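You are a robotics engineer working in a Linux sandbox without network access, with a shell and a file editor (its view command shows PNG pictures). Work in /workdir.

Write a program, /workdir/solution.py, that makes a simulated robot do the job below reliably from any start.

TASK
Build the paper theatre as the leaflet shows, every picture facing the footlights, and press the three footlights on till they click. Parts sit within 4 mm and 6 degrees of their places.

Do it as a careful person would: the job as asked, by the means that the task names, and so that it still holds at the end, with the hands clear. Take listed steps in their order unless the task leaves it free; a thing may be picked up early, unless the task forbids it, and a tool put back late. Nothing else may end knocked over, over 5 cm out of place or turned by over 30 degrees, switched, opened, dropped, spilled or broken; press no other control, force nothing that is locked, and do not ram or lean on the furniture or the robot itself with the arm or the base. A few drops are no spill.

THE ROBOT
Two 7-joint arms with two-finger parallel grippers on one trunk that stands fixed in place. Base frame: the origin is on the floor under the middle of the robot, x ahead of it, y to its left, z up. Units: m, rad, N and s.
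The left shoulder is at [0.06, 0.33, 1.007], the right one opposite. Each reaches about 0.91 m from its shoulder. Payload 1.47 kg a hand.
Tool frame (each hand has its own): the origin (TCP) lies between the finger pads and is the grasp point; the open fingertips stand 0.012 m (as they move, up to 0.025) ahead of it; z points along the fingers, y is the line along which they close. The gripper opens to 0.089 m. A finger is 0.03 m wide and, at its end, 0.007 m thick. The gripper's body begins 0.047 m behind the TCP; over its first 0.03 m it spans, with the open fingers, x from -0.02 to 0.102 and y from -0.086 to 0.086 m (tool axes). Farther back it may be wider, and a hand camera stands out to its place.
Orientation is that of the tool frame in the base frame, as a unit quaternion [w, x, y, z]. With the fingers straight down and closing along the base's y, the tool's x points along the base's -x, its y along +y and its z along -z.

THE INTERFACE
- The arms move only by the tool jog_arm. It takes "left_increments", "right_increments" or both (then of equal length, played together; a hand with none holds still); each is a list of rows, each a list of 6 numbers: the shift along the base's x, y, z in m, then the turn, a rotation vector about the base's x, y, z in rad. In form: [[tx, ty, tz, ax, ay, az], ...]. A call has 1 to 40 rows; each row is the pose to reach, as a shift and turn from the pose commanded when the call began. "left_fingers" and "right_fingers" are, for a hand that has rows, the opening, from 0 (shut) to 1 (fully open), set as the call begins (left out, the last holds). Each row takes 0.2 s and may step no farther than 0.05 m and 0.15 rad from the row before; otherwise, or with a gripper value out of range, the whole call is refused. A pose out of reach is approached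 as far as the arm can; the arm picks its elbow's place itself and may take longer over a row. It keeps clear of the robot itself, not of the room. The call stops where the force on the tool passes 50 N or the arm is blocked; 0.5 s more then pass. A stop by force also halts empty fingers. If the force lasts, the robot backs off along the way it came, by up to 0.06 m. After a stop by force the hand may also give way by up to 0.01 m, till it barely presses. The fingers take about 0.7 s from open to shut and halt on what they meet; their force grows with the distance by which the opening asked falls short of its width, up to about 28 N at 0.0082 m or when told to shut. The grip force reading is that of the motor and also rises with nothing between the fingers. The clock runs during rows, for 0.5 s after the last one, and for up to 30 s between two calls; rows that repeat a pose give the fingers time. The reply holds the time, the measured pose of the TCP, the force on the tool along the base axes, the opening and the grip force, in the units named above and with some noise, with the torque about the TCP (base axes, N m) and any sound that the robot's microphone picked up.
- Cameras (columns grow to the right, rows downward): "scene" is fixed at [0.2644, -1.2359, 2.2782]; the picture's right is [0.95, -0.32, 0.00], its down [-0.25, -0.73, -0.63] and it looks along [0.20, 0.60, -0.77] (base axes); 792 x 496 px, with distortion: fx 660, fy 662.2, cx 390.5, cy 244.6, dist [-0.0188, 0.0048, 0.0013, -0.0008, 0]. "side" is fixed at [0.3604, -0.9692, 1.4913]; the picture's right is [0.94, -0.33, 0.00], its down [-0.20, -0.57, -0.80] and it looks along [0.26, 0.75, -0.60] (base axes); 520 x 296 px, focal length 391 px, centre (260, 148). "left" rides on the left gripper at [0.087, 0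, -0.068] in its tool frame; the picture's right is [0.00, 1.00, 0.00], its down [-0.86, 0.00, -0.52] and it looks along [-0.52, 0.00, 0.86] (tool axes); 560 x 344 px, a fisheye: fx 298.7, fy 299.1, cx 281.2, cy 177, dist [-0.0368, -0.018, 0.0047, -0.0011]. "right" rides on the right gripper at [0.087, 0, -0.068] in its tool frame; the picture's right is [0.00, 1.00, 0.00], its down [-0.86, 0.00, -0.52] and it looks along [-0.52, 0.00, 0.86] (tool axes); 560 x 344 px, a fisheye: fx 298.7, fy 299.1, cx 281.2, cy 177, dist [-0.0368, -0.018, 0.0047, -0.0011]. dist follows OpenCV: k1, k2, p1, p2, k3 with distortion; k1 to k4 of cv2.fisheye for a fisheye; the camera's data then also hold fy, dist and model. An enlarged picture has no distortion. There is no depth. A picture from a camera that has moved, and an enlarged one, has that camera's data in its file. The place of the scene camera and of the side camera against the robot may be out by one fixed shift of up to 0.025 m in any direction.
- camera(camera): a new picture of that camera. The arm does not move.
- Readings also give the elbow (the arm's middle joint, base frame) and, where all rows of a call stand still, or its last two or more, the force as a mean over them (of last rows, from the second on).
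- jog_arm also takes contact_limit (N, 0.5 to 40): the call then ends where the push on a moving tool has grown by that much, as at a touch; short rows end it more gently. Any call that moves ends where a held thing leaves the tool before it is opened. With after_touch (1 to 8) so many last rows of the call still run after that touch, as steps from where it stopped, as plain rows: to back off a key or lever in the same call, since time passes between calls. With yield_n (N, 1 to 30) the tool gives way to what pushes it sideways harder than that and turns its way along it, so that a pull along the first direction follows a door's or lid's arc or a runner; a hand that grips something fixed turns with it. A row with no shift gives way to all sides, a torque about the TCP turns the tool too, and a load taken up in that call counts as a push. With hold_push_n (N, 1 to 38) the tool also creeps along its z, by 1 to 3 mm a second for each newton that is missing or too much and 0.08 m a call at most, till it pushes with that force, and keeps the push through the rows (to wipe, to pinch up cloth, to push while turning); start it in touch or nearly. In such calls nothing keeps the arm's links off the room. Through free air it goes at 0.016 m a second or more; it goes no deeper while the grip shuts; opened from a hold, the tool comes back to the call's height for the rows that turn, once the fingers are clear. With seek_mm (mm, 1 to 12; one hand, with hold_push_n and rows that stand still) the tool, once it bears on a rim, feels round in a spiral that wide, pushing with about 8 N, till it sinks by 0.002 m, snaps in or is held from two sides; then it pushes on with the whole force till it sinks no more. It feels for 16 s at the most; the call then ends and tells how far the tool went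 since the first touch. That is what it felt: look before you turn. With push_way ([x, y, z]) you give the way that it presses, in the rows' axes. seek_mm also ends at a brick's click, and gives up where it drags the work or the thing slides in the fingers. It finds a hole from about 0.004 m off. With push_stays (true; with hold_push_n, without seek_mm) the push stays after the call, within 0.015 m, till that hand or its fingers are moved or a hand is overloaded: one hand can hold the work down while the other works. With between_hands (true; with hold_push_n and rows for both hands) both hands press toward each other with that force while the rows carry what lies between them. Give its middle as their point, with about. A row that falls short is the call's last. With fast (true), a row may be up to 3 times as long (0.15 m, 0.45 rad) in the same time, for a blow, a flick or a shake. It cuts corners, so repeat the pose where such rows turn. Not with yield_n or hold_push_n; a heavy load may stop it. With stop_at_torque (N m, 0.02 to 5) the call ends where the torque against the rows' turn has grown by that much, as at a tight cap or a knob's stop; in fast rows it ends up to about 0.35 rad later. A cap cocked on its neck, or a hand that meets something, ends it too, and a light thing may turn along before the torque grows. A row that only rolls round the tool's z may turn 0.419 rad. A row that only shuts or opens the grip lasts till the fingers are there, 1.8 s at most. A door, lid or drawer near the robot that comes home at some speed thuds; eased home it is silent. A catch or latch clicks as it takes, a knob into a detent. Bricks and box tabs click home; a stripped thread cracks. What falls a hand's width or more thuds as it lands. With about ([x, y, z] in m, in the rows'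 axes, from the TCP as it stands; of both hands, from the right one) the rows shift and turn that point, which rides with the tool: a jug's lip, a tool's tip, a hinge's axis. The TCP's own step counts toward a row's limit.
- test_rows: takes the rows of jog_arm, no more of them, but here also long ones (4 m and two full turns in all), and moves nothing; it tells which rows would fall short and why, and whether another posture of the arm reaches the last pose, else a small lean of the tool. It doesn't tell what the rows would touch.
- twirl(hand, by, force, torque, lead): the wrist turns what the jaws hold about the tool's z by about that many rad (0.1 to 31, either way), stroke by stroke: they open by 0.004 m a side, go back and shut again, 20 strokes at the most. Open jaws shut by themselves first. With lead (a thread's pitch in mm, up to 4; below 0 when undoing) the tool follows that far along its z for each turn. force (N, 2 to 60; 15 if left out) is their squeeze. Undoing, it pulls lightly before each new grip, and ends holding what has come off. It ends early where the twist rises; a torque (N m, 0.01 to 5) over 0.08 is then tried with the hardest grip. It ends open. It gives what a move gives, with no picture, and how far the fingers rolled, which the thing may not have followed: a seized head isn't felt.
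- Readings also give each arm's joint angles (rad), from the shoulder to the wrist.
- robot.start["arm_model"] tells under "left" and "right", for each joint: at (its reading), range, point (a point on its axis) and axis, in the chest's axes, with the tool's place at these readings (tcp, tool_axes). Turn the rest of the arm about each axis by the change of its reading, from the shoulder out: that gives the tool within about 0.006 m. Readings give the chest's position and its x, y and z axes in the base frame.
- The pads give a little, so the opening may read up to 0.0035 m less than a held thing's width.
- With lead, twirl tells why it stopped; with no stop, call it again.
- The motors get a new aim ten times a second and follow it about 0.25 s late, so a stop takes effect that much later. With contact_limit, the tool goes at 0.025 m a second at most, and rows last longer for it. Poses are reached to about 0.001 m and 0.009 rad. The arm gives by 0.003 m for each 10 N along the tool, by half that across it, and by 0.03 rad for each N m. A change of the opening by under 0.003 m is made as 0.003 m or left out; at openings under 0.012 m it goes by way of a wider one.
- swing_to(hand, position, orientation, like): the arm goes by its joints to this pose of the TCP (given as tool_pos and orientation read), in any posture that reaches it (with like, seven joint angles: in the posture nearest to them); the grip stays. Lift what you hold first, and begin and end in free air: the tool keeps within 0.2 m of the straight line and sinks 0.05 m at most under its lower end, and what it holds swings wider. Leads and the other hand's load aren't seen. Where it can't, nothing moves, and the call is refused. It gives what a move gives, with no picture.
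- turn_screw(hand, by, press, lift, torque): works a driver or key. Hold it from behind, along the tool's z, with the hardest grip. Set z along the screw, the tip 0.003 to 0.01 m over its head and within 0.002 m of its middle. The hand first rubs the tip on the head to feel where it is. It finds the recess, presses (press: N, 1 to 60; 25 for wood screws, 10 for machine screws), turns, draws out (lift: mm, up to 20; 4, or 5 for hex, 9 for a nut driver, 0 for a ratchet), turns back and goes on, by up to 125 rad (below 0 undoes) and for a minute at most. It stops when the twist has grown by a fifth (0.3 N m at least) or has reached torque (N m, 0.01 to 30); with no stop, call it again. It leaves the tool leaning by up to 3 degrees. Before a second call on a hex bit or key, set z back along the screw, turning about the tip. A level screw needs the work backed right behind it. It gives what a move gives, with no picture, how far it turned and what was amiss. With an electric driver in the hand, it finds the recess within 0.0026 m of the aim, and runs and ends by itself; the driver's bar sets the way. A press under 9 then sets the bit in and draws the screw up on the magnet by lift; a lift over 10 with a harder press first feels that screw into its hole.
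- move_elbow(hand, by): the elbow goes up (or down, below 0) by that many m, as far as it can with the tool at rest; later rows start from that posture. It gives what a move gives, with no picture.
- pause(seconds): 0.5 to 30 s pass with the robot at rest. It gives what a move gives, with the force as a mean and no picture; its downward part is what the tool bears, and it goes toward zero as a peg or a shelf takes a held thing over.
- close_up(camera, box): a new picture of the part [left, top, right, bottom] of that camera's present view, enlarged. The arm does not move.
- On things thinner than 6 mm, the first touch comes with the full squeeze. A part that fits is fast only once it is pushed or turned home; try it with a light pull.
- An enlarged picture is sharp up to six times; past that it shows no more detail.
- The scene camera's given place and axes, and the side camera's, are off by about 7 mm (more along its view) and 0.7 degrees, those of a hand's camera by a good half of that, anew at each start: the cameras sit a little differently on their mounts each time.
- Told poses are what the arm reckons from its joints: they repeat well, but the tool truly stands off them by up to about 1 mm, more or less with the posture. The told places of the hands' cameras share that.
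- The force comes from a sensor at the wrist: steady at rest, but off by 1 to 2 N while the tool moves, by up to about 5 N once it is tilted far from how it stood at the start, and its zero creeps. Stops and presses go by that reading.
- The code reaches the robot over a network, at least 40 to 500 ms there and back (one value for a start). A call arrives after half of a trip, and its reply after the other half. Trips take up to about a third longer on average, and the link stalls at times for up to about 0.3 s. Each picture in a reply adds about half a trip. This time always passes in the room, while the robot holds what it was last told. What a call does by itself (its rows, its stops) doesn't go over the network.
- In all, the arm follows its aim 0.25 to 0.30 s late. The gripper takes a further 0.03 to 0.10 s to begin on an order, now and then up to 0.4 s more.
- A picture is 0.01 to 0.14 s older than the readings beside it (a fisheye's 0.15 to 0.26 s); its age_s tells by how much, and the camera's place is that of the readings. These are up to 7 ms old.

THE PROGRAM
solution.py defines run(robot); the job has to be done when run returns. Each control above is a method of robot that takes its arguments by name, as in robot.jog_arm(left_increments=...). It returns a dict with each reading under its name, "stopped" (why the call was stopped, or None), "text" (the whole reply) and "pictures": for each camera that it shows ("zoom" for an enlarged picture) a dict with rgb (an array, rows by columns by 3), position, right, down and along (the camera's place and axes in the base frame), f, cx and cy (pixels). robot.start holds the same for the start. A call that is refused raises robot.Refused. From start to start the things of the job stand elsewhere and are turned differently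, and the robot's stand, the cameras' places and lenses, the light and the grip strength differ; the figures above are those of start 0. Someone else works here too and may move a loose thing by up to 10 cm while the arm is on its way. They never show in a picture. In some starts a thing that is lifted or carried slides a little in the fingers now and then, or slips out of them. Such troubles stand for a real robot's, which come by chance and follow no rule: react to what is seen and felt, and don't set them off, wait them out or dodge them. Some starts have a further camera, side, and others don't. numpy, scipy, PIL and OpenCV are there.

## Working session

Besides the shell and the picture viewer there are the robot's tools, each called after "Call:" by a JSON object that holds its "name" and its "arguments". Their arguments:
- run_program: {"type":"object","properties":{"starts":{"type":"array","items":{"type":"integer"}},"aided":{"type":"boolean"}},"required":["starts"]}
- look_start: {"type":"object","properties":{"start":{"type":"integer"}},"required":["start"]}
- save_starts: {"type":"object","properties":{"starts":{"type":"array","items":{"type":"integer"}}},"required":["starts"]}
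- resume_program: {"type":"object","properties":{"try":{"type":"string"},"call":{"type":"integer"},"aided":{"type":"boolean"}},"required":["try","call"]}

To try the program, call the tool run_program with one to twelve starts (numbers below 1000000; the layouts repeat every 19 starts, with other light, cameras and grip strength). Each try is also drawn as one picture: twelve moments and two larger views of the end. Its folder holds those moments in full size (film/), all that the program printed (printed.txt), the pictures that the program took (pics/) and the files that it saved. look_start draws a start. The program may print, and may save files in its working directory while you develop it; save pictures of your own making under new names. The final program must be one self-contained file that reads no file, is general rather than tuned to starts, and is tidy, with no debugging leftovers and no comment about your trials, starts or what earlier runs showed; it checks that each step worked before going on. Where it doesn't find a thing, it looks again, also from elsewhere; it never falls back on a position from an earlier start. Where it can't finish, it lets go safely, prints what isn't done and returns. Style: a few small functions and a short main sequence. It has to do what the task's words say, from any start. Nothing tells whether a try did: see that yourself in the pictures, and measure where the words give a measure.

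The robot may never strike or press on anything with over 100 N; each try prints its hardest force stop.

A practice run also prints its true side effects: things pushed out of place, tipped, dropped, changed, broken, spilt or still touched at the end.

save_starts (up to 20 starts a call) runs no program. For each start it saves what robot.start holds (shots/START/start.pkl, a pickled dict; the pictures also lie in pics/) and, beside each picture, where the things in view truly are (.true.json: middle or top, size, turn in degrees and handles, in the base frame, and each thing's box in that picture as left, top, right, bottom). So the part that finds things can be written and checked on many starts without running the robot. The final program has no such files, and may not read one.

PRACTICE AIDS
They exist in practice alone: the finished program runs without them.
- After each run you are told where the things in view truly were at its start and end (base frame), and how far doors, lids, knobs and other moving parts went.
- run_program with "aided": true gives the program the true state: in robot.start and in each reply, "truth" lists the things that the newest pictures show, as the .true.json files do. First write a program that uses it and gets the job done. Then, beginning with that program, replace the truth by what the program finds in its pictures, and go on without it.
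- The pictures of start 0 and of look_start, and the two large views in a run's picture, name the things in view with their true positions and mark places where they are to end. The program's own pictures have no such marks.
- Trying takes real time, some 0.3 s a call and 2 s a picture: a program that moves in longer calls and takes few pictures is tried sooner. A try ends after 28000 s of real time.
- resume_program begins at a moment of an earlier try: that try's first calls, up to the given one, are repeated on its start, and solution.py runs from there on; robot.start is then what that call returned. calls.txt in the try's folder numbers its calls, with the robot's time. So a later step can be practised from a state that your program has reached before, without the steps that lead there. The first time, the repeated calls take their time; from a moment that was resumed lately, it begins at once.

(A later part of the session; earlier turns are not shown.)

```bash
cd /workdir && cat src/10_head.py src/40_hand.py src/45_grips.py
```

```text
"""Build the paper theatre as its leaflet shows.

The hand cameras are calibrated on the stage, the racks are drawn within reach and the stage is
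turned to face the robot. Then the parts go in, in the leaflet's order: one hand carries a part by
its faces while the camera of the other measures how it hangs and checks that it is seated.

Lengths are in mm and angles in degrees. A pose is a 4 x 4 matrix. In the frame of every piece of
the kit x points to the audience's right, y away from the audience and z up.
"""
from contextlib import suppress
from functools import cache, partial
from itertools import islice, product

import cv2
import numpy as np
from numpy.linalg import inv, norm
from scipy.fft import fftshift, irfft2, rfft2
from scipy.optimize import least_squares, linear_sum_assignment, linprog
from scipy.spatial import KDTree
from scipy.spatial.transform import Rotation


# ---------------------------------------------------------------------------------------- geometry

def pose(x=0.0, y=0.0, z=0.0, rx=0.0, ry=0.0, rz=0.0):
    matrix = np.eye(4)
    matrix[:3, :3] = Rotation.from_rotvec([rx, ry, rz], degrees=True).as_matrix()
    matrix[:3, 3] = x, y, z
    return matrix


def poses(numbers):
    """Many poses at once, from rows of six numbers."""
    matrices = np.tile(np.eye(4), (len(numbers), 1, 1))
    matrices[:, :3, :3] = Rotation.from_rotvec(numbers[:, 3:], degrees=True).as_matrix()
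    matrices[:, :3, 3] = numbers[:, :3]
    return matrices


def six(matrix):
    """The six numbers from which pose() makes this matrix."""
    return np.r_[matrix[:3, 3], Rotation.from_matrix(matrix[:3, :3]).as_rotvec(degrees=True)]


def apply(matrix, points):
    return np.asarray(points, float) @ matrix[:3, :3].T + matrix[:3, 3]


def unit(vector):
    return np.asarray(vector, float) / norm(vector)


def yaw(matrix):
    return np.degrees(np.arctan2(matrix[1, 0], matrix[0, 0]))


def apart(a, b, point=(0, 0, 0)):
    """How far two poses are from each other: the distance at a point of theirs, and the angle."""
    return norm(apply(a, point) - apply(b, point)), norm(six(inv(a) @ b)[3:])


def blend(a, b, share):
    return a @ pose(*six(inv(a) @ b) * share)


def turned(matrix, pivot, turn):
    """The pose after a turn (a rotation vector in the base frame) about a point."""
    return pose(*pivot, *turn) @ pose(*-np.asarray(pivot)) @ matrix


def turn_between(a, b):
    """The shortest turn that takes one direction into another."""
    return Rotation.align_vectors([b], [a])[0].as_rotvec(degrees=True)


def at_height(matrix, z):
    return pose(z=z - matrix[2, 3]) @ matrix


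def box(x, y, z):
    return np.array([(a, b, c) for a in x for b in y for c in z], float)


# ------------------------------------------------------------------------------------------ moving

REACH = 640  # the most that an arm is stretched, from shoulder to wrist
EASY_POSTURE = np.array([0, -0.6, 0, 2.3, 0, 1.4, -2.3])  # the elbow up, the wrist bent down
NUDGES = [(0, 0), (0, 1.5), (0, -1.5), (2.5, 0), (-2.5, 0), (0, 3.5), (0, -3.5)]


class Trouble(Exception):
    """A step that did not work."""


class Hand:
    def __init__(self, robot, name):
        self.robot, self.name, self.side = robot, name, 1 if name == "left" else -1
        self.arm, self.chest = robot.start["arm_model"][name], robot.start["chest position"]
        self.shoulder = 1000 * np.add(self.chest, self.arm["point"][0])
        self.parking = pose(360, 450 * self.side, 1070, rz=70 * self.side) @ pose(ry=180)
        self.mount = pose()  # the camera's true pose against its told one
        self.grip = None  # the tool's pose in the frame of the part that it holds
        self.read(robot.start)

    def read(self, reply, asked=None):
        """Take in a reply. The pose last asked for, if it was reached, tells better than the
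        measured one what the next rows will count from."""
        w, *xyz = reply[f"{self.name}_orientation"]
        turn = Rotation.from_quat([*xyz, w]).as_rotvec(degrees=True)
        self.tool = pose(*np.multiply(reply[f"{self.name}_tool_pos"], 1000), *turn)
        reached = asked is not None and not reply["stopped"] and max(apart(asked, self.tool)) < 2.5
        self.asked = blend(asked, self.tool, 0.3) if reached else self.tool
        self.gap, self.joints = 1000 * reply[f"{self.name}_grip_width"], reply[f"{self.name}_joint angles"]
        self.reply = reply

    def wrist(self, tool):
        """Where the forearm ends at a pose of the tool."""
        return apply(tool, (*76 * unit(apply(inv(tool), self.shoulder)[:2]), -247))

    def excess(self, tool):
        """By how much a pose of the tool lies out of reach."""
        return norm(self.wrist(tool) - self.shoulder) - REACH

    def within_reach(self, place, grip):
        """The tool's pose for a held thing's place, leaning to the shoulder as far as it has to."""
        tool, pivot = place @ grip, place[:3, 3]
        axis = unit(np.cross(apply(tool, (0, 0, -247)) - pivot, self.shoulder - pivot))
        for _ in range(12):
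            if self.excess(tool) > 0.1:
                tool = turned(tool, pivot, axis * min(self.excess(tool) / 7, 6))
        return tool

    def steps(self, a, b, grip, step):
        start, end = self.within_reach(a, grip), self.within_reach(b, grip)
        distance, angle = apart(start, end)
        if distance <= step and angle <= min(step / 2, 7):
            return [end]
        middle = blend(a, b, 0.5)
        return self.steps(a, middle, grip, step) + self.steps(middle, b, grip, step)

    def rows(self, tools):
        rows = [[*(tool - self.asked)[:3, 3] / 1000, *np.radians(six(tool @ inv(self.asked))[3:])]
                for tool in tools]
        return {f"{self.name}_increments": np.round(rows, 6).tolist()}

    def play(self, tools, gap=None, **options):
        """Run through poses of the tool, one a row; False if the arm was stopped on the way."""
        if gap is not None:
            options[f"{self.name}_fingers"] = gap / 89
        for first in range(0, len(tools), 40):
            some = tools[first:first + 40]
            self.read(self.robot.jog_arm(**self.rows(some), **options), some[-1])
            if self.reply["stopped"]:
                return False
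        return True

    def move(self, places, grip, step=42, **options):
        """Take a frame through the places in straight lines; grip is the tool's pose in it."""
        tools = []
        for a, b in zip([self.tool @ inv(grip), *places], places):
            tools += self.steps(a, b, grip, step)
            tools.append(tools[-1])
        free = self.play(tools, **options)
        if "out of reach" in self.reply["text"] and apart(self.tool, tools[-1])[0] > 4:
            raise Trouble(f"the {self.name} arm did not reach its aim")
        if not free and "contact_limit" not in options:
            raise Trouble(self.reply["stopped"])
        return free

    def rest(self):
        """Let the arm come to rest; tells the upward force on the tool."""
        self.read(self.robot.pause(seconds=0.5), self.asked)
        return self.reply[f"{self.name}_wrist_force"][2]

    def fingers(self, gap):
        self.play([self.asked] * 2, gap)

    def holds(self, force=2):
        return self.gap > 1 and self.reply[f"{self.name}_gripper_force"] > force

    def shut(self, part, place, width):
        """Grip a part that is at this place: its faces hard, its edges too lightly to buckle it."""
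        opening = self.gap
        if part.is_solid(width):
            self.fingers(0)
            caught = -2 < self.gap - width < 1.5
        else:
            for gap in np.arange(width + 5, width - 8, -1.5):
                self.fingers(gap + 5.5)
                self.fingers(gap)
                if caught := self.holds(4) and self.gap > gap + 0.4:
                    break
        if not caught:
            self.fingers(opening)
            raise Trouble(f"the fingers missed the {part.name}")
        if width < 5:  # the pads turn a card to lie flat between them
            across = self.tool[:3, 1] * np.sign(self.tool[:3, 1] @ place[:3, 1])
            place = turned(place, apply(self.tool, (0, 0, FINGERTIP)), turn_between(place[:3, 1], across))
        part.holder, self.grip = self, inv(place) @ self.tool

    def insert(self, seat, grip, depth):
        """Lower a held part into its seat. Where it bears on the rim, try a little to the side."""
        for nudge in NUDGES:
            self.move([seat @ pose(*nudge, depth + 4)], grip, step=10)
            for _ in range(2):
                self.move([seat @ pose(*nudge)], grip, step=4, contact_limit=7)
                height = (inv(seat) @ self.tool @ inv(grip))[2, 3]
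                log('IN', r6(inv(seat) @ self.tool @ inv(grip)))
                if height < 2:
                    return True
            if height < depth - 5:
                return True
        return False

    def settle(self, seat, grip, axes):
        """Bring a held part exactly over its seat, along those of the seat's axes that are 1."""
        for _ in range(5):
            offset = (inv(seat) @ self.tool @ inv(grip))[:3, 3]
            if norm(offset * axes) < 0.45:
                return
            self.move([seat @ pose(*offset - offset * axes)], grip)

    def tool_at(self, joints):
        """The tool's pose at these joint angles."""
        arm, tool = self.arm, pose(*1000 * np.add(self.chest, self.arm["tcp"]))
        tool[:3, :3] = np.transpose(arm["tool_axes"])
        for k in range(6, -1, -1):
            turn = np.multiply(arm["axis"][k], np.degrees(joints[k] - arm["at"][k]))
            tool = turned(tool, 1000 * np.add(self.chest, arm["point"][k]), turn)
        return tool

    def posture(self, tool):
        """The easiest joint angles for a pose of the tool. The wrist may roll, but not bend back."""
        def flaws(joints):
            miss = six(inv(tool) @ self.tool_at(joints))
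            return np.r_[miss / (4, 4, 4, 1, 1, 1), 3 * (joints - EASY_POSTURE)[:6]]

        rolled = [np.r_[EASY_POSTURE[:6], roll] for roll in range(-3, 4)]
        start = min(rolled, key=lambda each: norm(flaws(each)))
        joints = least_squares(flaws, start, bounds=((-3, -2, -3, 0.1, -3, 0.3, -9), 9), ftol=1e-3).x
        return np.r_[joints[:6], (joints[6] + np.pi) % (2 * np.pi) - np.pi]

    def try_swing(self, tool, joints, halvings):
        """Go to a pose by the joints. A way that is refused is split in two, so many times over."""
        x, y, z, w = Rotation.from_matrix(tool[:3, :3]).as_quat()
        with suppress(self.robot.Refused):
            self.read(self.robot.swing_to(hand=self.name, position=(tool[:3, 3] / 1000).tolist(),
                                          orientation=[w, x, y, z], like=joints.clip(-3, 3).tolist()))
            return not self.reply["stopped"]
        middle = (joints + self.joints) / 2
        halfway = self.tool_at(middle)
        halfway[2, 3] = max(halfway[2, 3], min(tool[2, 3], self.tool[2, 3]))
        legs = (halfway, middle), (tool, joints)
        return halvings > 0 and all(self.try_swing(*leg, halvings - 1) for leg in legs)

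    def swing(self, tool):
        """Go to a pose in free air by the joints: at once, or else by way of the parking place.
        That lies off the table, so a hand that holds a part tries harder to do without it."""
        tool = self.within_reach(tool, pose())
        joints = self.posture(tool)
        if not self.try_swing(tool, joints, 3 if self.holds() else 0):
            self.try_swing(self.parking, self.posture(self.parking), 3)
            if not self.try_swing(tool, joints, 2):
                raise Trouble(f"the {self.name} arm finds no way to its aim")

    def reaches(self, tools):
        rows = self.rows([self.within_reach(tool, pose()) for tool in tools])
        return "fall short" not in self.robot.test_rows(**rows)["text"]

    def park(self):
        self.swing(self.parking)

    def aim(self, point, distance, heading, slant, **options):
        """Point the camera at a point. It looks toward heading, counted outward from straight
        ahead, and by slant off straight down."""
        place = pose(*point, rz=self.side * heading) @ pose(ry=180 - slant) @ pose(rz=90)
        self.move([place], pose(z=-distance) @ inv(CAMERA), **options)

    def look(self, points=None):
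        """A new view from this hand's camera, enlarged on the points if any are given."""
        if points is None:
            picture = self.robot.camera(camera=self.name)["pictures"][self.name]
        else:
            wide = self.robot.start["pictures"][self.name]
            pixels = View(wide, self.tool @ CAMERA @ self.mount).pixels(points)
            size = np.array(wide["rgb"].shape[1::-1])
            low = np.clip(pixels.min(0) - 12, 0, size - 40)
            high = np.clip(pixels.max(0) + 12, low + 40, size)
            part = [int(value) for value in (*low, *high)]
            picture = self.robot.close_up(camera=self.name, box=part)["pictures"]["zoom"]
        told = self.tool @ CAMERA
        axes = np.c_[picture["right"], picture["down"], picture["along"]]
        told[:3, :3] = Rotation.from_matrix(axes).as_matrix()
        return View(picture, told @ self.mount)


# ------------------------------------------------------------------- gripping a part that lies anyhow

ROOM = 12  # by how much the fingers open wider than what they are to take


def fingertip(gap):
    return np.sqrt(55 ** 2 - (gap / 2 - 8) ** 2) - 29.8


def overlap(tool, gap, points, margin=2):
    """How deep each point lies in the hand or in the way that it came by; below 0 if clear."""
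    half, tip = gap / 2, fingertip(gap)
    low, high, wide, front = np.transpose([[
        (-15, 15, half + 7, tip), (-9, 9, half + 14, tip - 6), (-13, 13, half + 25, tip - 24),
        (-9, 9, half + 50, -32), (-24, 24, 52, -45), (0, 106, 17, -56), (-63, 42, 50, -80)]])
    x, y, z = apply(inv(tool), points).T
    inside = (low - margin < x) & (x < high + margin) & (np.abs(y) < wide + margin)
    return np.where(inside, front, -np.inf).max(0) - z


def hand_points(tool, gap):
    points = np.mgrid[-65:110:5, -95:96:5, -125:26:5].reshape(3, -1).T
    between = (np.abs(points[:, 1]) < gap / 2 - 2) & (points[:, 2] > -30)
    return apply(tool, points[(overlap(pose(), gap, points) > -2) & ~between])


def grip_on(part, turn, lane, depth):
    """The fingers so turned, so far to the side and so deep over a part: how poor a hold that is,
    the tool's pose and the width held. None if the part would not stay in them."""
    points = apply(inv(turn), part.points - part.middle)
    x, y, z = points.T
    end = z[np.abs(x - lane) < 15].min() + depth
    held = (np.abs(x - lane) < 15) & (z < end)
    low, width = y[held].min(), np.ptp(y[held])
    touched = [points[held & (np.abs(y - level) < 1)][:, ::2] for level in (low, low + width)]
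    a, b = (spots[norm(spots, axis=1).argmin()] for spots in touched)
    if abs(turn[1, 1]) > 0.5:
        firm = np.ptp(x[held & (z < end - 3)]) > 12
        flaw = 0.3 * norm(a) - 2 * depth
    else:  # edges are held best where they are long and parallel
        along = x * turn[1, 2] - z * turn[1, 0]
        first, length = along[held].min(), np.ptp(along[held])
        beside = [y[(first + k <= along) & (along <= first + length + k)] for k in (-4, 4)]
        ends = [(each.min(), each.max()) if len(each) else (0, 0) for each in (y[held], *beside)]
        taper = np.ptp(ends, axis=0).sum()
        firm = 15 < width < 72 and taper < 9 and norm(a - b) < width / 3
        flaw = 40 + width / 5 + 4 * taper + 300 / (length + 2) - 2 * depth
        flaw += sum(norm(spot) + 0.4 * abs(spot[0] - lane) for spot in (a, b))
    if firm:
        return flaw, pose(*part.middle) @ turn @ pose(lane, low + width / 2, end - fingertip(width)), width


@cache
def face_grips(part):
    grips = []
    for spin, flip in product(range(0, 360, 15), (0, 180)):
        turn = pose(ry=spin) @ pose(rz=flip)
        x = apply(inv(turn), part.points - part.middle)[:, 0]
        lanes = np.arange(x.min() + 4, x.max() - 3, 6)
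        grips += [grip_on(part, turn, lane, depth) for lane, depth in product(lanes, (8, 12, 17))]
    return [grip for grip in grips if grip]


@cache
def edge_grips(part):
    turns = [pose(ry=spin) @ pose(rz=90) @ pose(ry=pitch)
             for spin, pitch in product(range(0, 360, 15), np.arange(0, 360, 11.25))]
    grips = [grip_on(part, *way) for way in product(turns, (-14, -7, 0, 7, 14), (2.4, 6, 12))]
    return [grip for grip in grips if grip]


def all_grips(part):
    """Every grip on a part: how poor a hold it is, the tool's pose and the width held."""
    if isinstance(part, Card):
        return [(-100, part.grip, part.width), *face_grips(part), *edge_grips(part)]
    tool = pose(z=-4) @ from_above(part.hand)
    return [(abs(turn + 90) / 5 - lean,
             pose(z=part.tip, rz=turn) @ pose(ry=lean) @ pose(lane) @ tool, part.width)
            for turn in range(-135, 46, 15) for lean, lane in ((52, -10.5), (35, -8), (15, -2))]


def free_grips(grips, obstacles):
    """Those grips at which the hand meets no obstacle, the best first, each with its width."""
    for _, grip, width in sorted(grips, key=lambda each: each[0]):
        if overlap(grip, width + ROOM, obstacles).max() < 0:
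            yield grip, width


def next_grip(card):
    """How the other hand is to take a held card, and how wide it may open. The card's own hand takes
    it as nearly as it can by the card's own grip; the other one takes it from opposite, and leaves
    that grip free if it can."""
    giver = card.holder
    taken, way = hand_points(giver.grip, giver.gap), card.grip[:3, 2]
    if giver.name == card.hand:
        grips, way = face_grips(card), -way
        choices = np.vstack([taken, hand_points(card.grip, card.width + ROOM)]), taken
    else:
        grips, choices = [(-100, card.grip, card.width), *face_grips(card)], [taken]
    grips = [(flaw - 60 * grip[:3, 2] @ way, grip, width) for flaw, grip, width in grips]
    for obstacles in choices:
        for grip, width in free_grips(grips, obstacles):
            gaps = width + ROOM + np.arange(0, 25, 4)
            return grip, max(gap for gap in gaps if overlap(grip, gap, taken).max() < 0)
    raise Trouble(f"there is no room for both hands on the {card.name}")
```

```bash
cd /workdir && cat src/50_job.py src/60_cards.py
```

```text
# ----------------------------------------------------------------------------------------- the job

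TABLE_MIDDLE = (650, -100, 770)  # where the search for the stage begins
LOOKOUTS = [(25, 30), (90, 10), (50, 45), (140, 20)]  # heading and slant of the views of a search
SURVEY = [(15, 56), (45, 56), (20, 32), (90, 30), (90, 0), (140, 25)]  # and of those of a lost part
SWEEP = 55  # how far the line between the hands may swing from left-right as they turn the stage
ARM_GIVE = 0.385  # by how much a hand lags when it drags a thing, for each N that it presses on it
ARM_RADIUS = 60
TRIES = 6  # how often a part is tried before the job is given up


class Job:
    def __init__(self, robot):
        self.robot = robot
        self.clear = 160  # the height over the stage at which things pass over all that stands
        self.hands = {name: Hand(robot, name) for name in ("right", "left")}
        self.stage, self.racks, self.beam, self.parts = unpack()
        self.stage.place = pose(*TABLE_MIDDLE)

    def cards_of(self, hand):
        return [part for part in self.parts if part.hand == hand.name and type(part) in (Card, Backdrop)]

    def other(self, hand):
        return self.hands["left" if hand.name == "right" else "right"]

    def high(self, place, extra=0):
        return at_height(place, self.stage.place[2, 3] + self.clear + extra)

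    # finding things

    def guesses(self, hand, board, near, turns):
        """Rough places of a board, each seen from elsewhere."""
        for heading, slant in LOOKOUTS:
            hand.aim(near, 420, heading, slant, gap=89)
            yield match(hand.look(), board.sprite, [pose(*near, rz=turn) for turn in turns], 220)[1]

    def sightings(self, hand, guess):
        """Views of the stage from all round, each with the place that it seems to have in it."""
        stage = self.stage
        places = [guess @ pose(z=z, rz=turn) for z in range(-24, 25, 8) for turn in (-3, 0, 3)]
        for heading, slant in ((10, 55), (90, 25), (160, 10), (90, -15)):
            hand.aim(guess[:3, 3], 350, heading, slant)
            hand.rest()
            fingers = apply(hand.tool @ FINGER_SIDE, FINGER_EDGES[:, :3] * 1.1)
            view = hand.look(np.vstack([apply(guess, stage.corners * 1.1), fingers]))
            score, place = match(view, stage.sprite, places, 60)
            if score < 0.4 or (place := fit(view, stage, place, range(6))) is None:
                raise Trouble("the stage is not there")
            yield view, place

    def calibrate(self, hand):
        """Find the stage, and by it the true pose of the hand's camera."""
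        for guess in self.guesses(hand, self.stage, self.stage.place[:3, 3], range(0, 360, 6)):
            with suppress(Trouble):
                hand.mount, self.stage.place = solve_mount(list(self.sightings(hand, guess)))
                log('MOUNT', hand.name, r6(hand.mount), r6(self.stage.place))
                return
        raise Trouble("the stage was not found")

    def find(self, hand, board, near, turns=range(-132, -47, 6)):
        for guess in self.guesses(hand, board, near, turns):
            hand.aim(guess[:3, 3], 350, 90, 0)
            view = hand.look(apply(guess, board.corners * 1.2))
            _, place = match(view, board.sprite, [guess @ pose(rz=turn) for turn in range(-8, 9, 2)], 50)
            place = fit(view, board, place)
            if place is not None:
                board.place = place
                return
        raise Trouble(f"the {board.name} was not found")

    def still_there(self, hand, board, limit=6):
        """Refine a board's place from where the hand is. If it has been moved, seek it anew."""
        place = fit(hand.look(apply(board.place, board.edges()[:, :3])), board, board.place)
        if place is None or apart(place, board.place)[0] > limit:
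            self.find(hand, board, board.place[:3, 3])
            return False
        board.place = place
        return True

    def sort_cards(self, hand):
        """See which card stands in which slot of the hand's rack."""
        rack, cards = self.racks[hand.name], self.cards_of(hand)
        hand.aim(apply(rack.place, (0, 0, 30)), 350, 35, 48, gap=89)
        view = hand.look(apply(rack.place, box((-110, 110), (-95, 95), (0, 130))))
        scores = [[match(view, card.sprite, [rack.place @ pose(*slot)], 4, card.sprite.grid()[..., 2] > 4)[0]
                   for slot in rack.slots] for card in cards]
        for i, j in zip(*linear_sum_assignment(scores, maximize=True)):
            cards[i].spot = cards[i].home = pose(*rack.slots[j])
            log(cards[i].name, rack.slots[j], round(scores[i][j], 2), np.round(sorted(scores[i])[-2:], 2))

    # making room

    def drag(self, hand, spot, shift, push=26):
        """Press the shut fingers on a spot of a thing, with so many N, and draw it along."""
        grip = from_above(hand.name)
        hand.move([self.high(spot), spot @ pose(z=8)], grip, gap=0)
        hand.move([spot @ pose(z=-6)], grip, contact_limit=4)
        touch = hand.tool @ inv(grip)
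        end = pose(*shift + ARM_GIVE * push * unit(shift)) @ touch
        with suppress(Trouble):
            hand.move([touch] * 5 + [end], grip, step=8, hold_push_n=push)
        hand.move([self.high(hand.tool @ inv(grip), 20)], grip)

    def lane(self):
        """The y of the two racks' inner edges, left and right."""
        return [apply(self.racks[name].place, (125 * side, -50, 0))[1]
                for name, side in (("left", 1), ("right", -1))]

    def draw_racks(self):
        """Draw each rack near enough for its hand, and aside if the stage has no room to turn."""
        left, right = self.lane()
        aside = max(0, norm(self.stage.size) + 10 - (left - right)) / 2
        if abs(yaw(self.stage.place) + 90) < 25:
            aside = 0
        for name, hand in self.hands.items():
            rack = self.racks[name]
            tools = [card.place @ pose(z=card.depth + 2, rx=1) @ card.grip for card in self.cards_of(hand)]
            nearer = np.clip(1.2 * max(map(hand.excess, tools)) + 3, 0, 38)
            if nearer > 3 or aside > 1:
                self.drag(hand, rack.place @ pose(27, -58), (-nearer, aside * hand.side, 0))
                self.find(hand, rack, rack.place[:3, 3])
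                hand.park()

    def swivel(self, turn):
        """Turn the stage about its middle, as far as one stroke goes: the two hands push on
        opposite sides, near opposite corners."""
        start, sense = self.stage.place, np.sign(turn)
        width, depth = self.stage.size / 2
        faces = [pose(rz=90 * k) @ pose(*spot, -7) for k, spot in
                 enumerate([(width, 55 * sense), (depth, 85 * sense)] * 2)]
        offsets = [(start @ face - start)[:2, 3] for face in faces]
        rooms = [(SWEEP + sense * np.degrees(np.arctan2(x, y))) % 360 for x, y in offsets]
        room, k = max((room, k) for k, room in enumerate(rooms) if room < 2 * SWEEP + 5)
        angles = np.linspace(-14, min(abs(turn), room), 36) * sense
        paths = {}
        for name, face in (("left", faces[k]), ("right", faces[k - 2])):
            sides = [start @ pose(rz=angle) @ face for angle in angles]
            paths[self.hands[name]] = [pose(*apply(side, (np.abs(side[:2, 0]) @ (15, 8.5), 0, 0)))
                                       for side in sides]
        grip, rows = from_above("left"), {}
        for hand, path in paths.items():
            hand.move([self.high(path[0]), path[0] @ pose(z=25)], grip, gap=0)
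            hand.move([path[0]], grip, contact_limit=5)
            rows |= hand.rows([hand.within_reach(place, grip) for place in path + path[-2:-5:-1]])
        if not any(hand.reply["stopped"] for hand in paths):
            reply = self.robot.jog_arm(**rows)
            log('SWIVEL', angles[-1], reply['text'].replace('\n', ' | ')[:900])
            for hand in paths:
                hand.read(reply)
        for hand in paths:
            hand.move([self.high(hand.tool, 25)], pose())
            hand.park()

    def face_stage(self):
        """Bring the stage between the racks' front halves, its footlight side to the robot."""
        hand, stage = self.hands["right"], self.stage
        goal = pose(self.front, np.mean(self.lane()), stage.place[2, 3], rz=-90)
        for _ in range(9):
            distance, angle = apart(stage.place, goal)
            if distance > 12:
                shift = (goal - stage.place)[:3, 3]
                self.drag(hand, pose(*stage.place[:3, 3] + 40 * unit(shift), rz=-90), shift)
            elif angle > 3:
                self.swivel(yaw(inv(stage.place) @ goal))
            else:
                return
            self.find(hand, stage, goal[:3, 3], range(0, 360, 6))
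            log('STAGE', r6(stage.place), 'goal', r6(goal)[:2])
        raise Trouble("the stage could not be turned to face the robot")

    def set_up(self):
        for hand in self.hands.values():
            hand.park()
        for name, hand in self.hands.items():
            self.calibrate(hand)
            self.find(hand, self.racks[name], self.stage.place[:3, 3] + (0, 280 * hand.side, -10.5))
            self.sort_cards(hand)
            hand.park()
        self.front = min(rack.place[0, 3] for rack in self.racks.values()) - 84
        self.draw_racks()
        self.face_stage()
        self.hands["right"].park()

    # cards

    def watch(self, hand):
        """Put the hand's camera before the stage, out of the other arm's way."""
        x, y, z = self.stage.place[:3, 3]
        hand.aim((x + 70, y + hand.side * max(120, 0.35 * abs(hand.shoulder[1] - y)), z), 412, 5, 58, gap=0)

    def front_view(self, watcher, top):
        """The watcher's view of the stage up to that height, set right by the stage's edges."""
        stage = self.stage
        view = watcher.look(apply(stage.place, [*stage.corners, (-110, -36, top), (110, -36, top)]))
        seen = fit(view, stage, stage.place, (0, 1, 2, 5))
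        if seen is None or max(apart(seen, stage.place, corner)[0] for corner in stage.corners) > 10:
            raise Trouble("the stage is not where it was")
        view.camera = stage.place @ inv(seen) @ view.camera
        return view

    def see_portal(self, hand):
        """How far the beam lies off its place on the stage, seen from above."""
        top = pose(0, -36, 143)
        hand.aim((self.stage.place @ top)[:3, 3], 250, 90, 0, gap=89)
        hand.rest()
        view = hand.look(apply(self.stage.place @ top, self.beam.corners * (1.05, 8, 1)))
        stage = fit(view, self.stage, self.stage.place)
        seen = None if stage is None else fit(view, self.beam, stage @ top)
        if seen is None:
            raise Trouble("the beam is not seen on its pillars")
        log('PORTAL', r6(inv(stage @ top) @ seen))
        self.stage.place = stage
        return inv(stage @ top) @ seen

    def prepare(self, card):
        """The beam lies loose on its rack. Its seat and the crest's sway with the pillars."""
        hand = self.hands[card.hand]
        if card.name == "beam":
            leans = [six(part.spot)[3] for part in self.parts if "pillar" in part.name]
            left, right = (-2.3 * lean * (abs(lean) > 1.2) for lean in leans)
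            log('LEAN', leans)
            card.sway = pose(y=(left + right) / 2, rz=np.degrees((right - left) / 188))
            self.find(hand, self.beam, apply(card.place, (0, 0, card.height)))
            card.board, card.spot = self.beam, pose(z=-card.height)
        if card.name == "crest":
            card.sway = self.see_portal(hand)

    def grasp(self, part):
        hand = self.hands[part.hand]
        hand.fingers(part.width + max(19, part.height / 4))
        hand.move([part.place @ pose(z=part.height - part.tip + 16)], part.grip)
        hand.move([part.place], part.grip, contact_limit=6)
        log('GRIP', part.name, r6(inv(part.place) @ hand.tool @ inv(part.grip)))
        if apart(hand.tool @ inv(part.grip), part.place)[0] > 7:
            raise Trouble(f"the hand did not get down to the {part.name}")
        hand.shut(part, part.place, part.width)

    def pick(self, card):
        hand = self.hands[card.hand]
        self.watch(self.other(hand))
        self.prepare(card)
        for _ in range(3):
            hand.move([self.high(card.place, -card.tip)], card.grip, gap=60)
            if self.still_there(hand, card.board):
                break
        self.grasp(card)
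        hand.move([card.place @ pose(z=card.depth + 4)], hand.grip, step=6)
        hand.move([self.high(card.place, card.depth)], card.grip)

    def see_held(self, card):
        """Correct the grip on a card that hangs over the stage by what the watcher sees."""
        hand, stage, grip = card.holder, self.stage, card.holder.grip
        hand.rest()
        if not hand.holds():
            raise Trouble(f"the {card.name} is no longer in the fingers")
        place = fit(hand.look(apply(stage.place, stage.edges()[:, :3])), stage, stage.place)
        log('OWN', card.name, r6(place))
        if place is not None and apart(place, stage.place)[0] < 5:
            stage.place = place
        place = hand.tool @ inv(grip)
        view = self.front_view(self.other(hand), (inv(stage.place) @ place)[2, 3] + card.height + 12)
        local = apply(inv(grip), card.sprite.grid())
        mask = (np.abs(local[..., 0]) > 22) | (local[..., 2] > FINGERTIP + 6)
        score, seen = locate(view, card.sprite, place, 22 + 1.6 * card.period, 12, mask)
        log('HELD', card.name, round(score, 2), r6(card.grip @ inv(hand.tool) @ seen))
        if score > 0.38:
            hand.grip = inv(seen) @ hand.tool

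    def put(self, card):
        hand, stage = self.hands[card.hand], self.stage
        seat = pose(*card.slot) @ card.tilt @ card.sway
        hover = seat @ pose(0, -6, card.depth + 20)
        hand.grip = card.grip
        hand.move([self.high(stage.place @ hover, card.depth)], hand.grip)
        for last_try in (False, True):
            hand.move([stage.place @ hover], hand.grip)
            self.see_held(card)
            if hand.insert(stage.place @ seat @ pose(z=card.drop), hand.grip, card.depth - card.drop):
                break
            if last_try or not card.well_held():
                raise Trouble(f"the {card.name} does not go in")
        hand.settle(stage.place @ seat @ inv(card.sway), hand.grip, (0, 1, 0))
        self.leave(card)
        if card.name in ("beam", "crest"):
            self.straighten(card)
        self.check_seated(card, self.other(hand))

    def leave(self, card):
        """Let go and draw back. A card that went in steeply pitched is righted by the open fingers."""
        hand, stage, grip = card.holder, self.stage, card.holder.grip
        hand.fingers(card.width + 6)
        card.lay(hand.tool @ inv(grip))
        if card.drop > 9:
            tip = stage.place @ pose(*card.slot) @ pose(4, 3, 61, rx=15)
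            hand.move([tip], from_above(hand.name), step=3)
            hand.move([tip @ pose(z=30)], from_above(hand.name))
        place = hand.tool @ inv(grip)
        hand.move([place @ pose(z=card.height - card.tip + 14)], grip, step=12)
        aside = stage.place @ pose(-170 * hand.side, 0)
        extra = max(0, pose(*card.slot)[2, 3] + card.height + 17 - self.clear) - card.tip
        hand.move([self.high(place @ pose(y=-6), extra), self.high(aside, extra)], grip)

    def straighten(self, card):
        """Where the pillars lean in their slots, draw them upright by the beam or the crest, a
        little farther each time that they sink back. Tells whether they stand upright."""
        hand = self.hands[card.hand]
        for farther in (0, 0.15, 0.3, 0.15):
            sway = self.see_portal(hand)
            seat = self.stage.place @ pose(*card.slot)
            card.lay(seat @ sway)
            if max(apart(card.place, seat, end)[0] for end in self.beam.corners) < 2.7:
                return True
            log('NOTE straighten', r6(sway))
            aim = seat @ pose(y=-farther * sway[1, 3])
            hand.move([card.place @ pose(z=60)], card.grip)
            self.grasp(card)
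            hand.move([aim], hand.grip, step=2)
            hand.settle(aim, hand.grip, (0, 1, 0))
            self.leave(card)
        return False

    def check_seated(self, card, watcher):
        stage, seat = self.stage, pose(*card.slot)
        view = self.front_view(watcher, seat[2, 3] + card.height + 40)
        mask = card.sprite.grid()[..., 2] > 1
        score, seen = locate(view, card.sprite, stage.place @ seat, 16, 8, mask)
        log('SEATED', card.name, round(score, 2), r6(inv(stage.place @ seat) @ seen))
        distance, angle = apart(seen, stage.place @ seat, card.middle)
        if score < 0.38 or distance > 3.5 or angle > 4:
            raise Trouble(f"the {card.name} is not seen in its place")
        if "pillar" in card.name:
            leaning = [stage.place @ seat @ pose(rx=k / 4) for k in range(-12, 13)]
            _, seen = match(view, card.sprite, leaning, 3, mask)
        self.seat(card, seen)

    def seat(self, part, place):
        part.board = self.stage
        part.lay(place)
        self.stage.holes.pop(part.slot, None)
        self.clear = max(self.clear, pose(*part.slot)[2, 3] + part.height + 17)

    # footlights

    def see_brass(self, sprite, place, span):
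        """The place of a footlight or a pin that stands upright within span of this one, or None."""
        around = box((-span - 12, span + 12), (-span - 12, span + 12), (0, 20))
        score, seen = match(self.hands[Footlight.hand].look(apply(place, around)), sprite, [place], span)
        log('LIGHT', round(score, 2), r6(inv(place) @ seen)[:3])
        return seen if score > 0.6 else None

    def pick_light(self, light):
        hand = self.hands[light.hand]
        if apart(hand.tool, light.place @ light.grip)[1] > 15:
            self.hands_up()
            hand.move([self.high(light.place)], light.grip)
        hand.move([light.place @ pose(z=45)], light.grip, gap=60)
        place = self.see_brass(light.sprite, light.place, 15)
        if place is None:
            raise Trouble(f"the {light.name} is not where it was")
        light.lay(place)
        self.grasp(light)

    def press(self, light, seat, grip):
        """Push a footlight onto its pin till it clicks; False if it is still loose. The push slants
        to the front, since the arm gives to the back."""
        hand = self.hands[light.hand]
        hand.move([seat @ pose(z=12), seat @ pose(z=7.5)], grip, step=3)
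        hand.settle(seat, grip, (1, 1, 0))
        weight = hand.rest()
        log('OVER', r6(inv(seat) @ hand.tool @ inv(grip))[:3])
        for z in (5.5, 2, 2):
            deep = pose(0, -0.28 * (z + 8.5), -8.5)
            hand.move([seat @ place for place in (pose(z=z), deep, deep, pose(z=-1))], grip, step=3)
            log('PUSHED', r6(inv(seat) @ hand.tool @ inv(grip))[:3], "snap" in hand.reply["text"])
            if "snap" in hand.reply["text"]:
                return True
            hand.move([seat @ pose(z=2)], grip, step=2)
            log('NOTE pull')
            if hand.rest() > weight - 2.2:
                return False
            hand.fingers(light.width + 8)  # it sticks half way: take hold higher up
            hand.move([seat @ pose(z=2)], grip)
            hand.fingers(0)
        print(f"The {light.name} is fast on its pin, but no click was heard.")
        return True

    def leave_light(self, light, place):
        hand = self.hands[light.hand]
        hand.fingers(light.width + 8)
        light.lay(place)
        hand.move([place @ pose(0, -2, 26)], hand.grip, step=10)

    def take_back(self, light, way):
        """Stand a footlight on its rack again, which rights one that has tipped in the fingers."""
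        hand, home = self.hands[light.hand], light.board.place @ light.home
        hand.move([*way, home @ pose(z=24), home @ pose(z=8)], hand.grip, step=20)
        hand.move([home], hand.grip, step=3, contact_limit=3)
        self.leave_light(light, home)

    def put_light(self, light):
        hand, stage = self.hands[light.hand], self.stage
        u, v, _ = (inv(stage.place) @ hand.tool @ inv(hand.grip))[:3, 3]
        spots = (u, v), (min(u, 190), v), (150, -68), light.slot, (light.slot[0], -81.5)
        way = [stage.place @ pose(*spot, 13) for spot in spots]
        hand.move(way, hand.grip, step=20)
        hand.rest()
        if not hand.holds():
            raise Trouble(f"the {light.name} is no longer in the fingers")
        seat = self.see_brass(light.pin, stage.place @ pose(*light.slot), 4)
        seen = self.see_brass(light.sprite, hand.tool @ inv(hand.grip), 7)
        if seat is None or seen is None or not self.press(light, seat, inv(seen) @ hand.tool):
            self.take_back(light, way[3:0:-1])
            raise Trouble(f"the {light.name} did not go on its pin")
        self.leave_light(light, seat)
        seen = self.see_brass(light.sprite, seat, 7)
        if seen is None or apart(seen, seat)[0] > 3:
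            raise Trouble(f"the {light.name} is not seen on its pin")
        self.seat(light, seat)
        hand.move([stage.place @ pose(180, -70, 30)], hand.grip)
```

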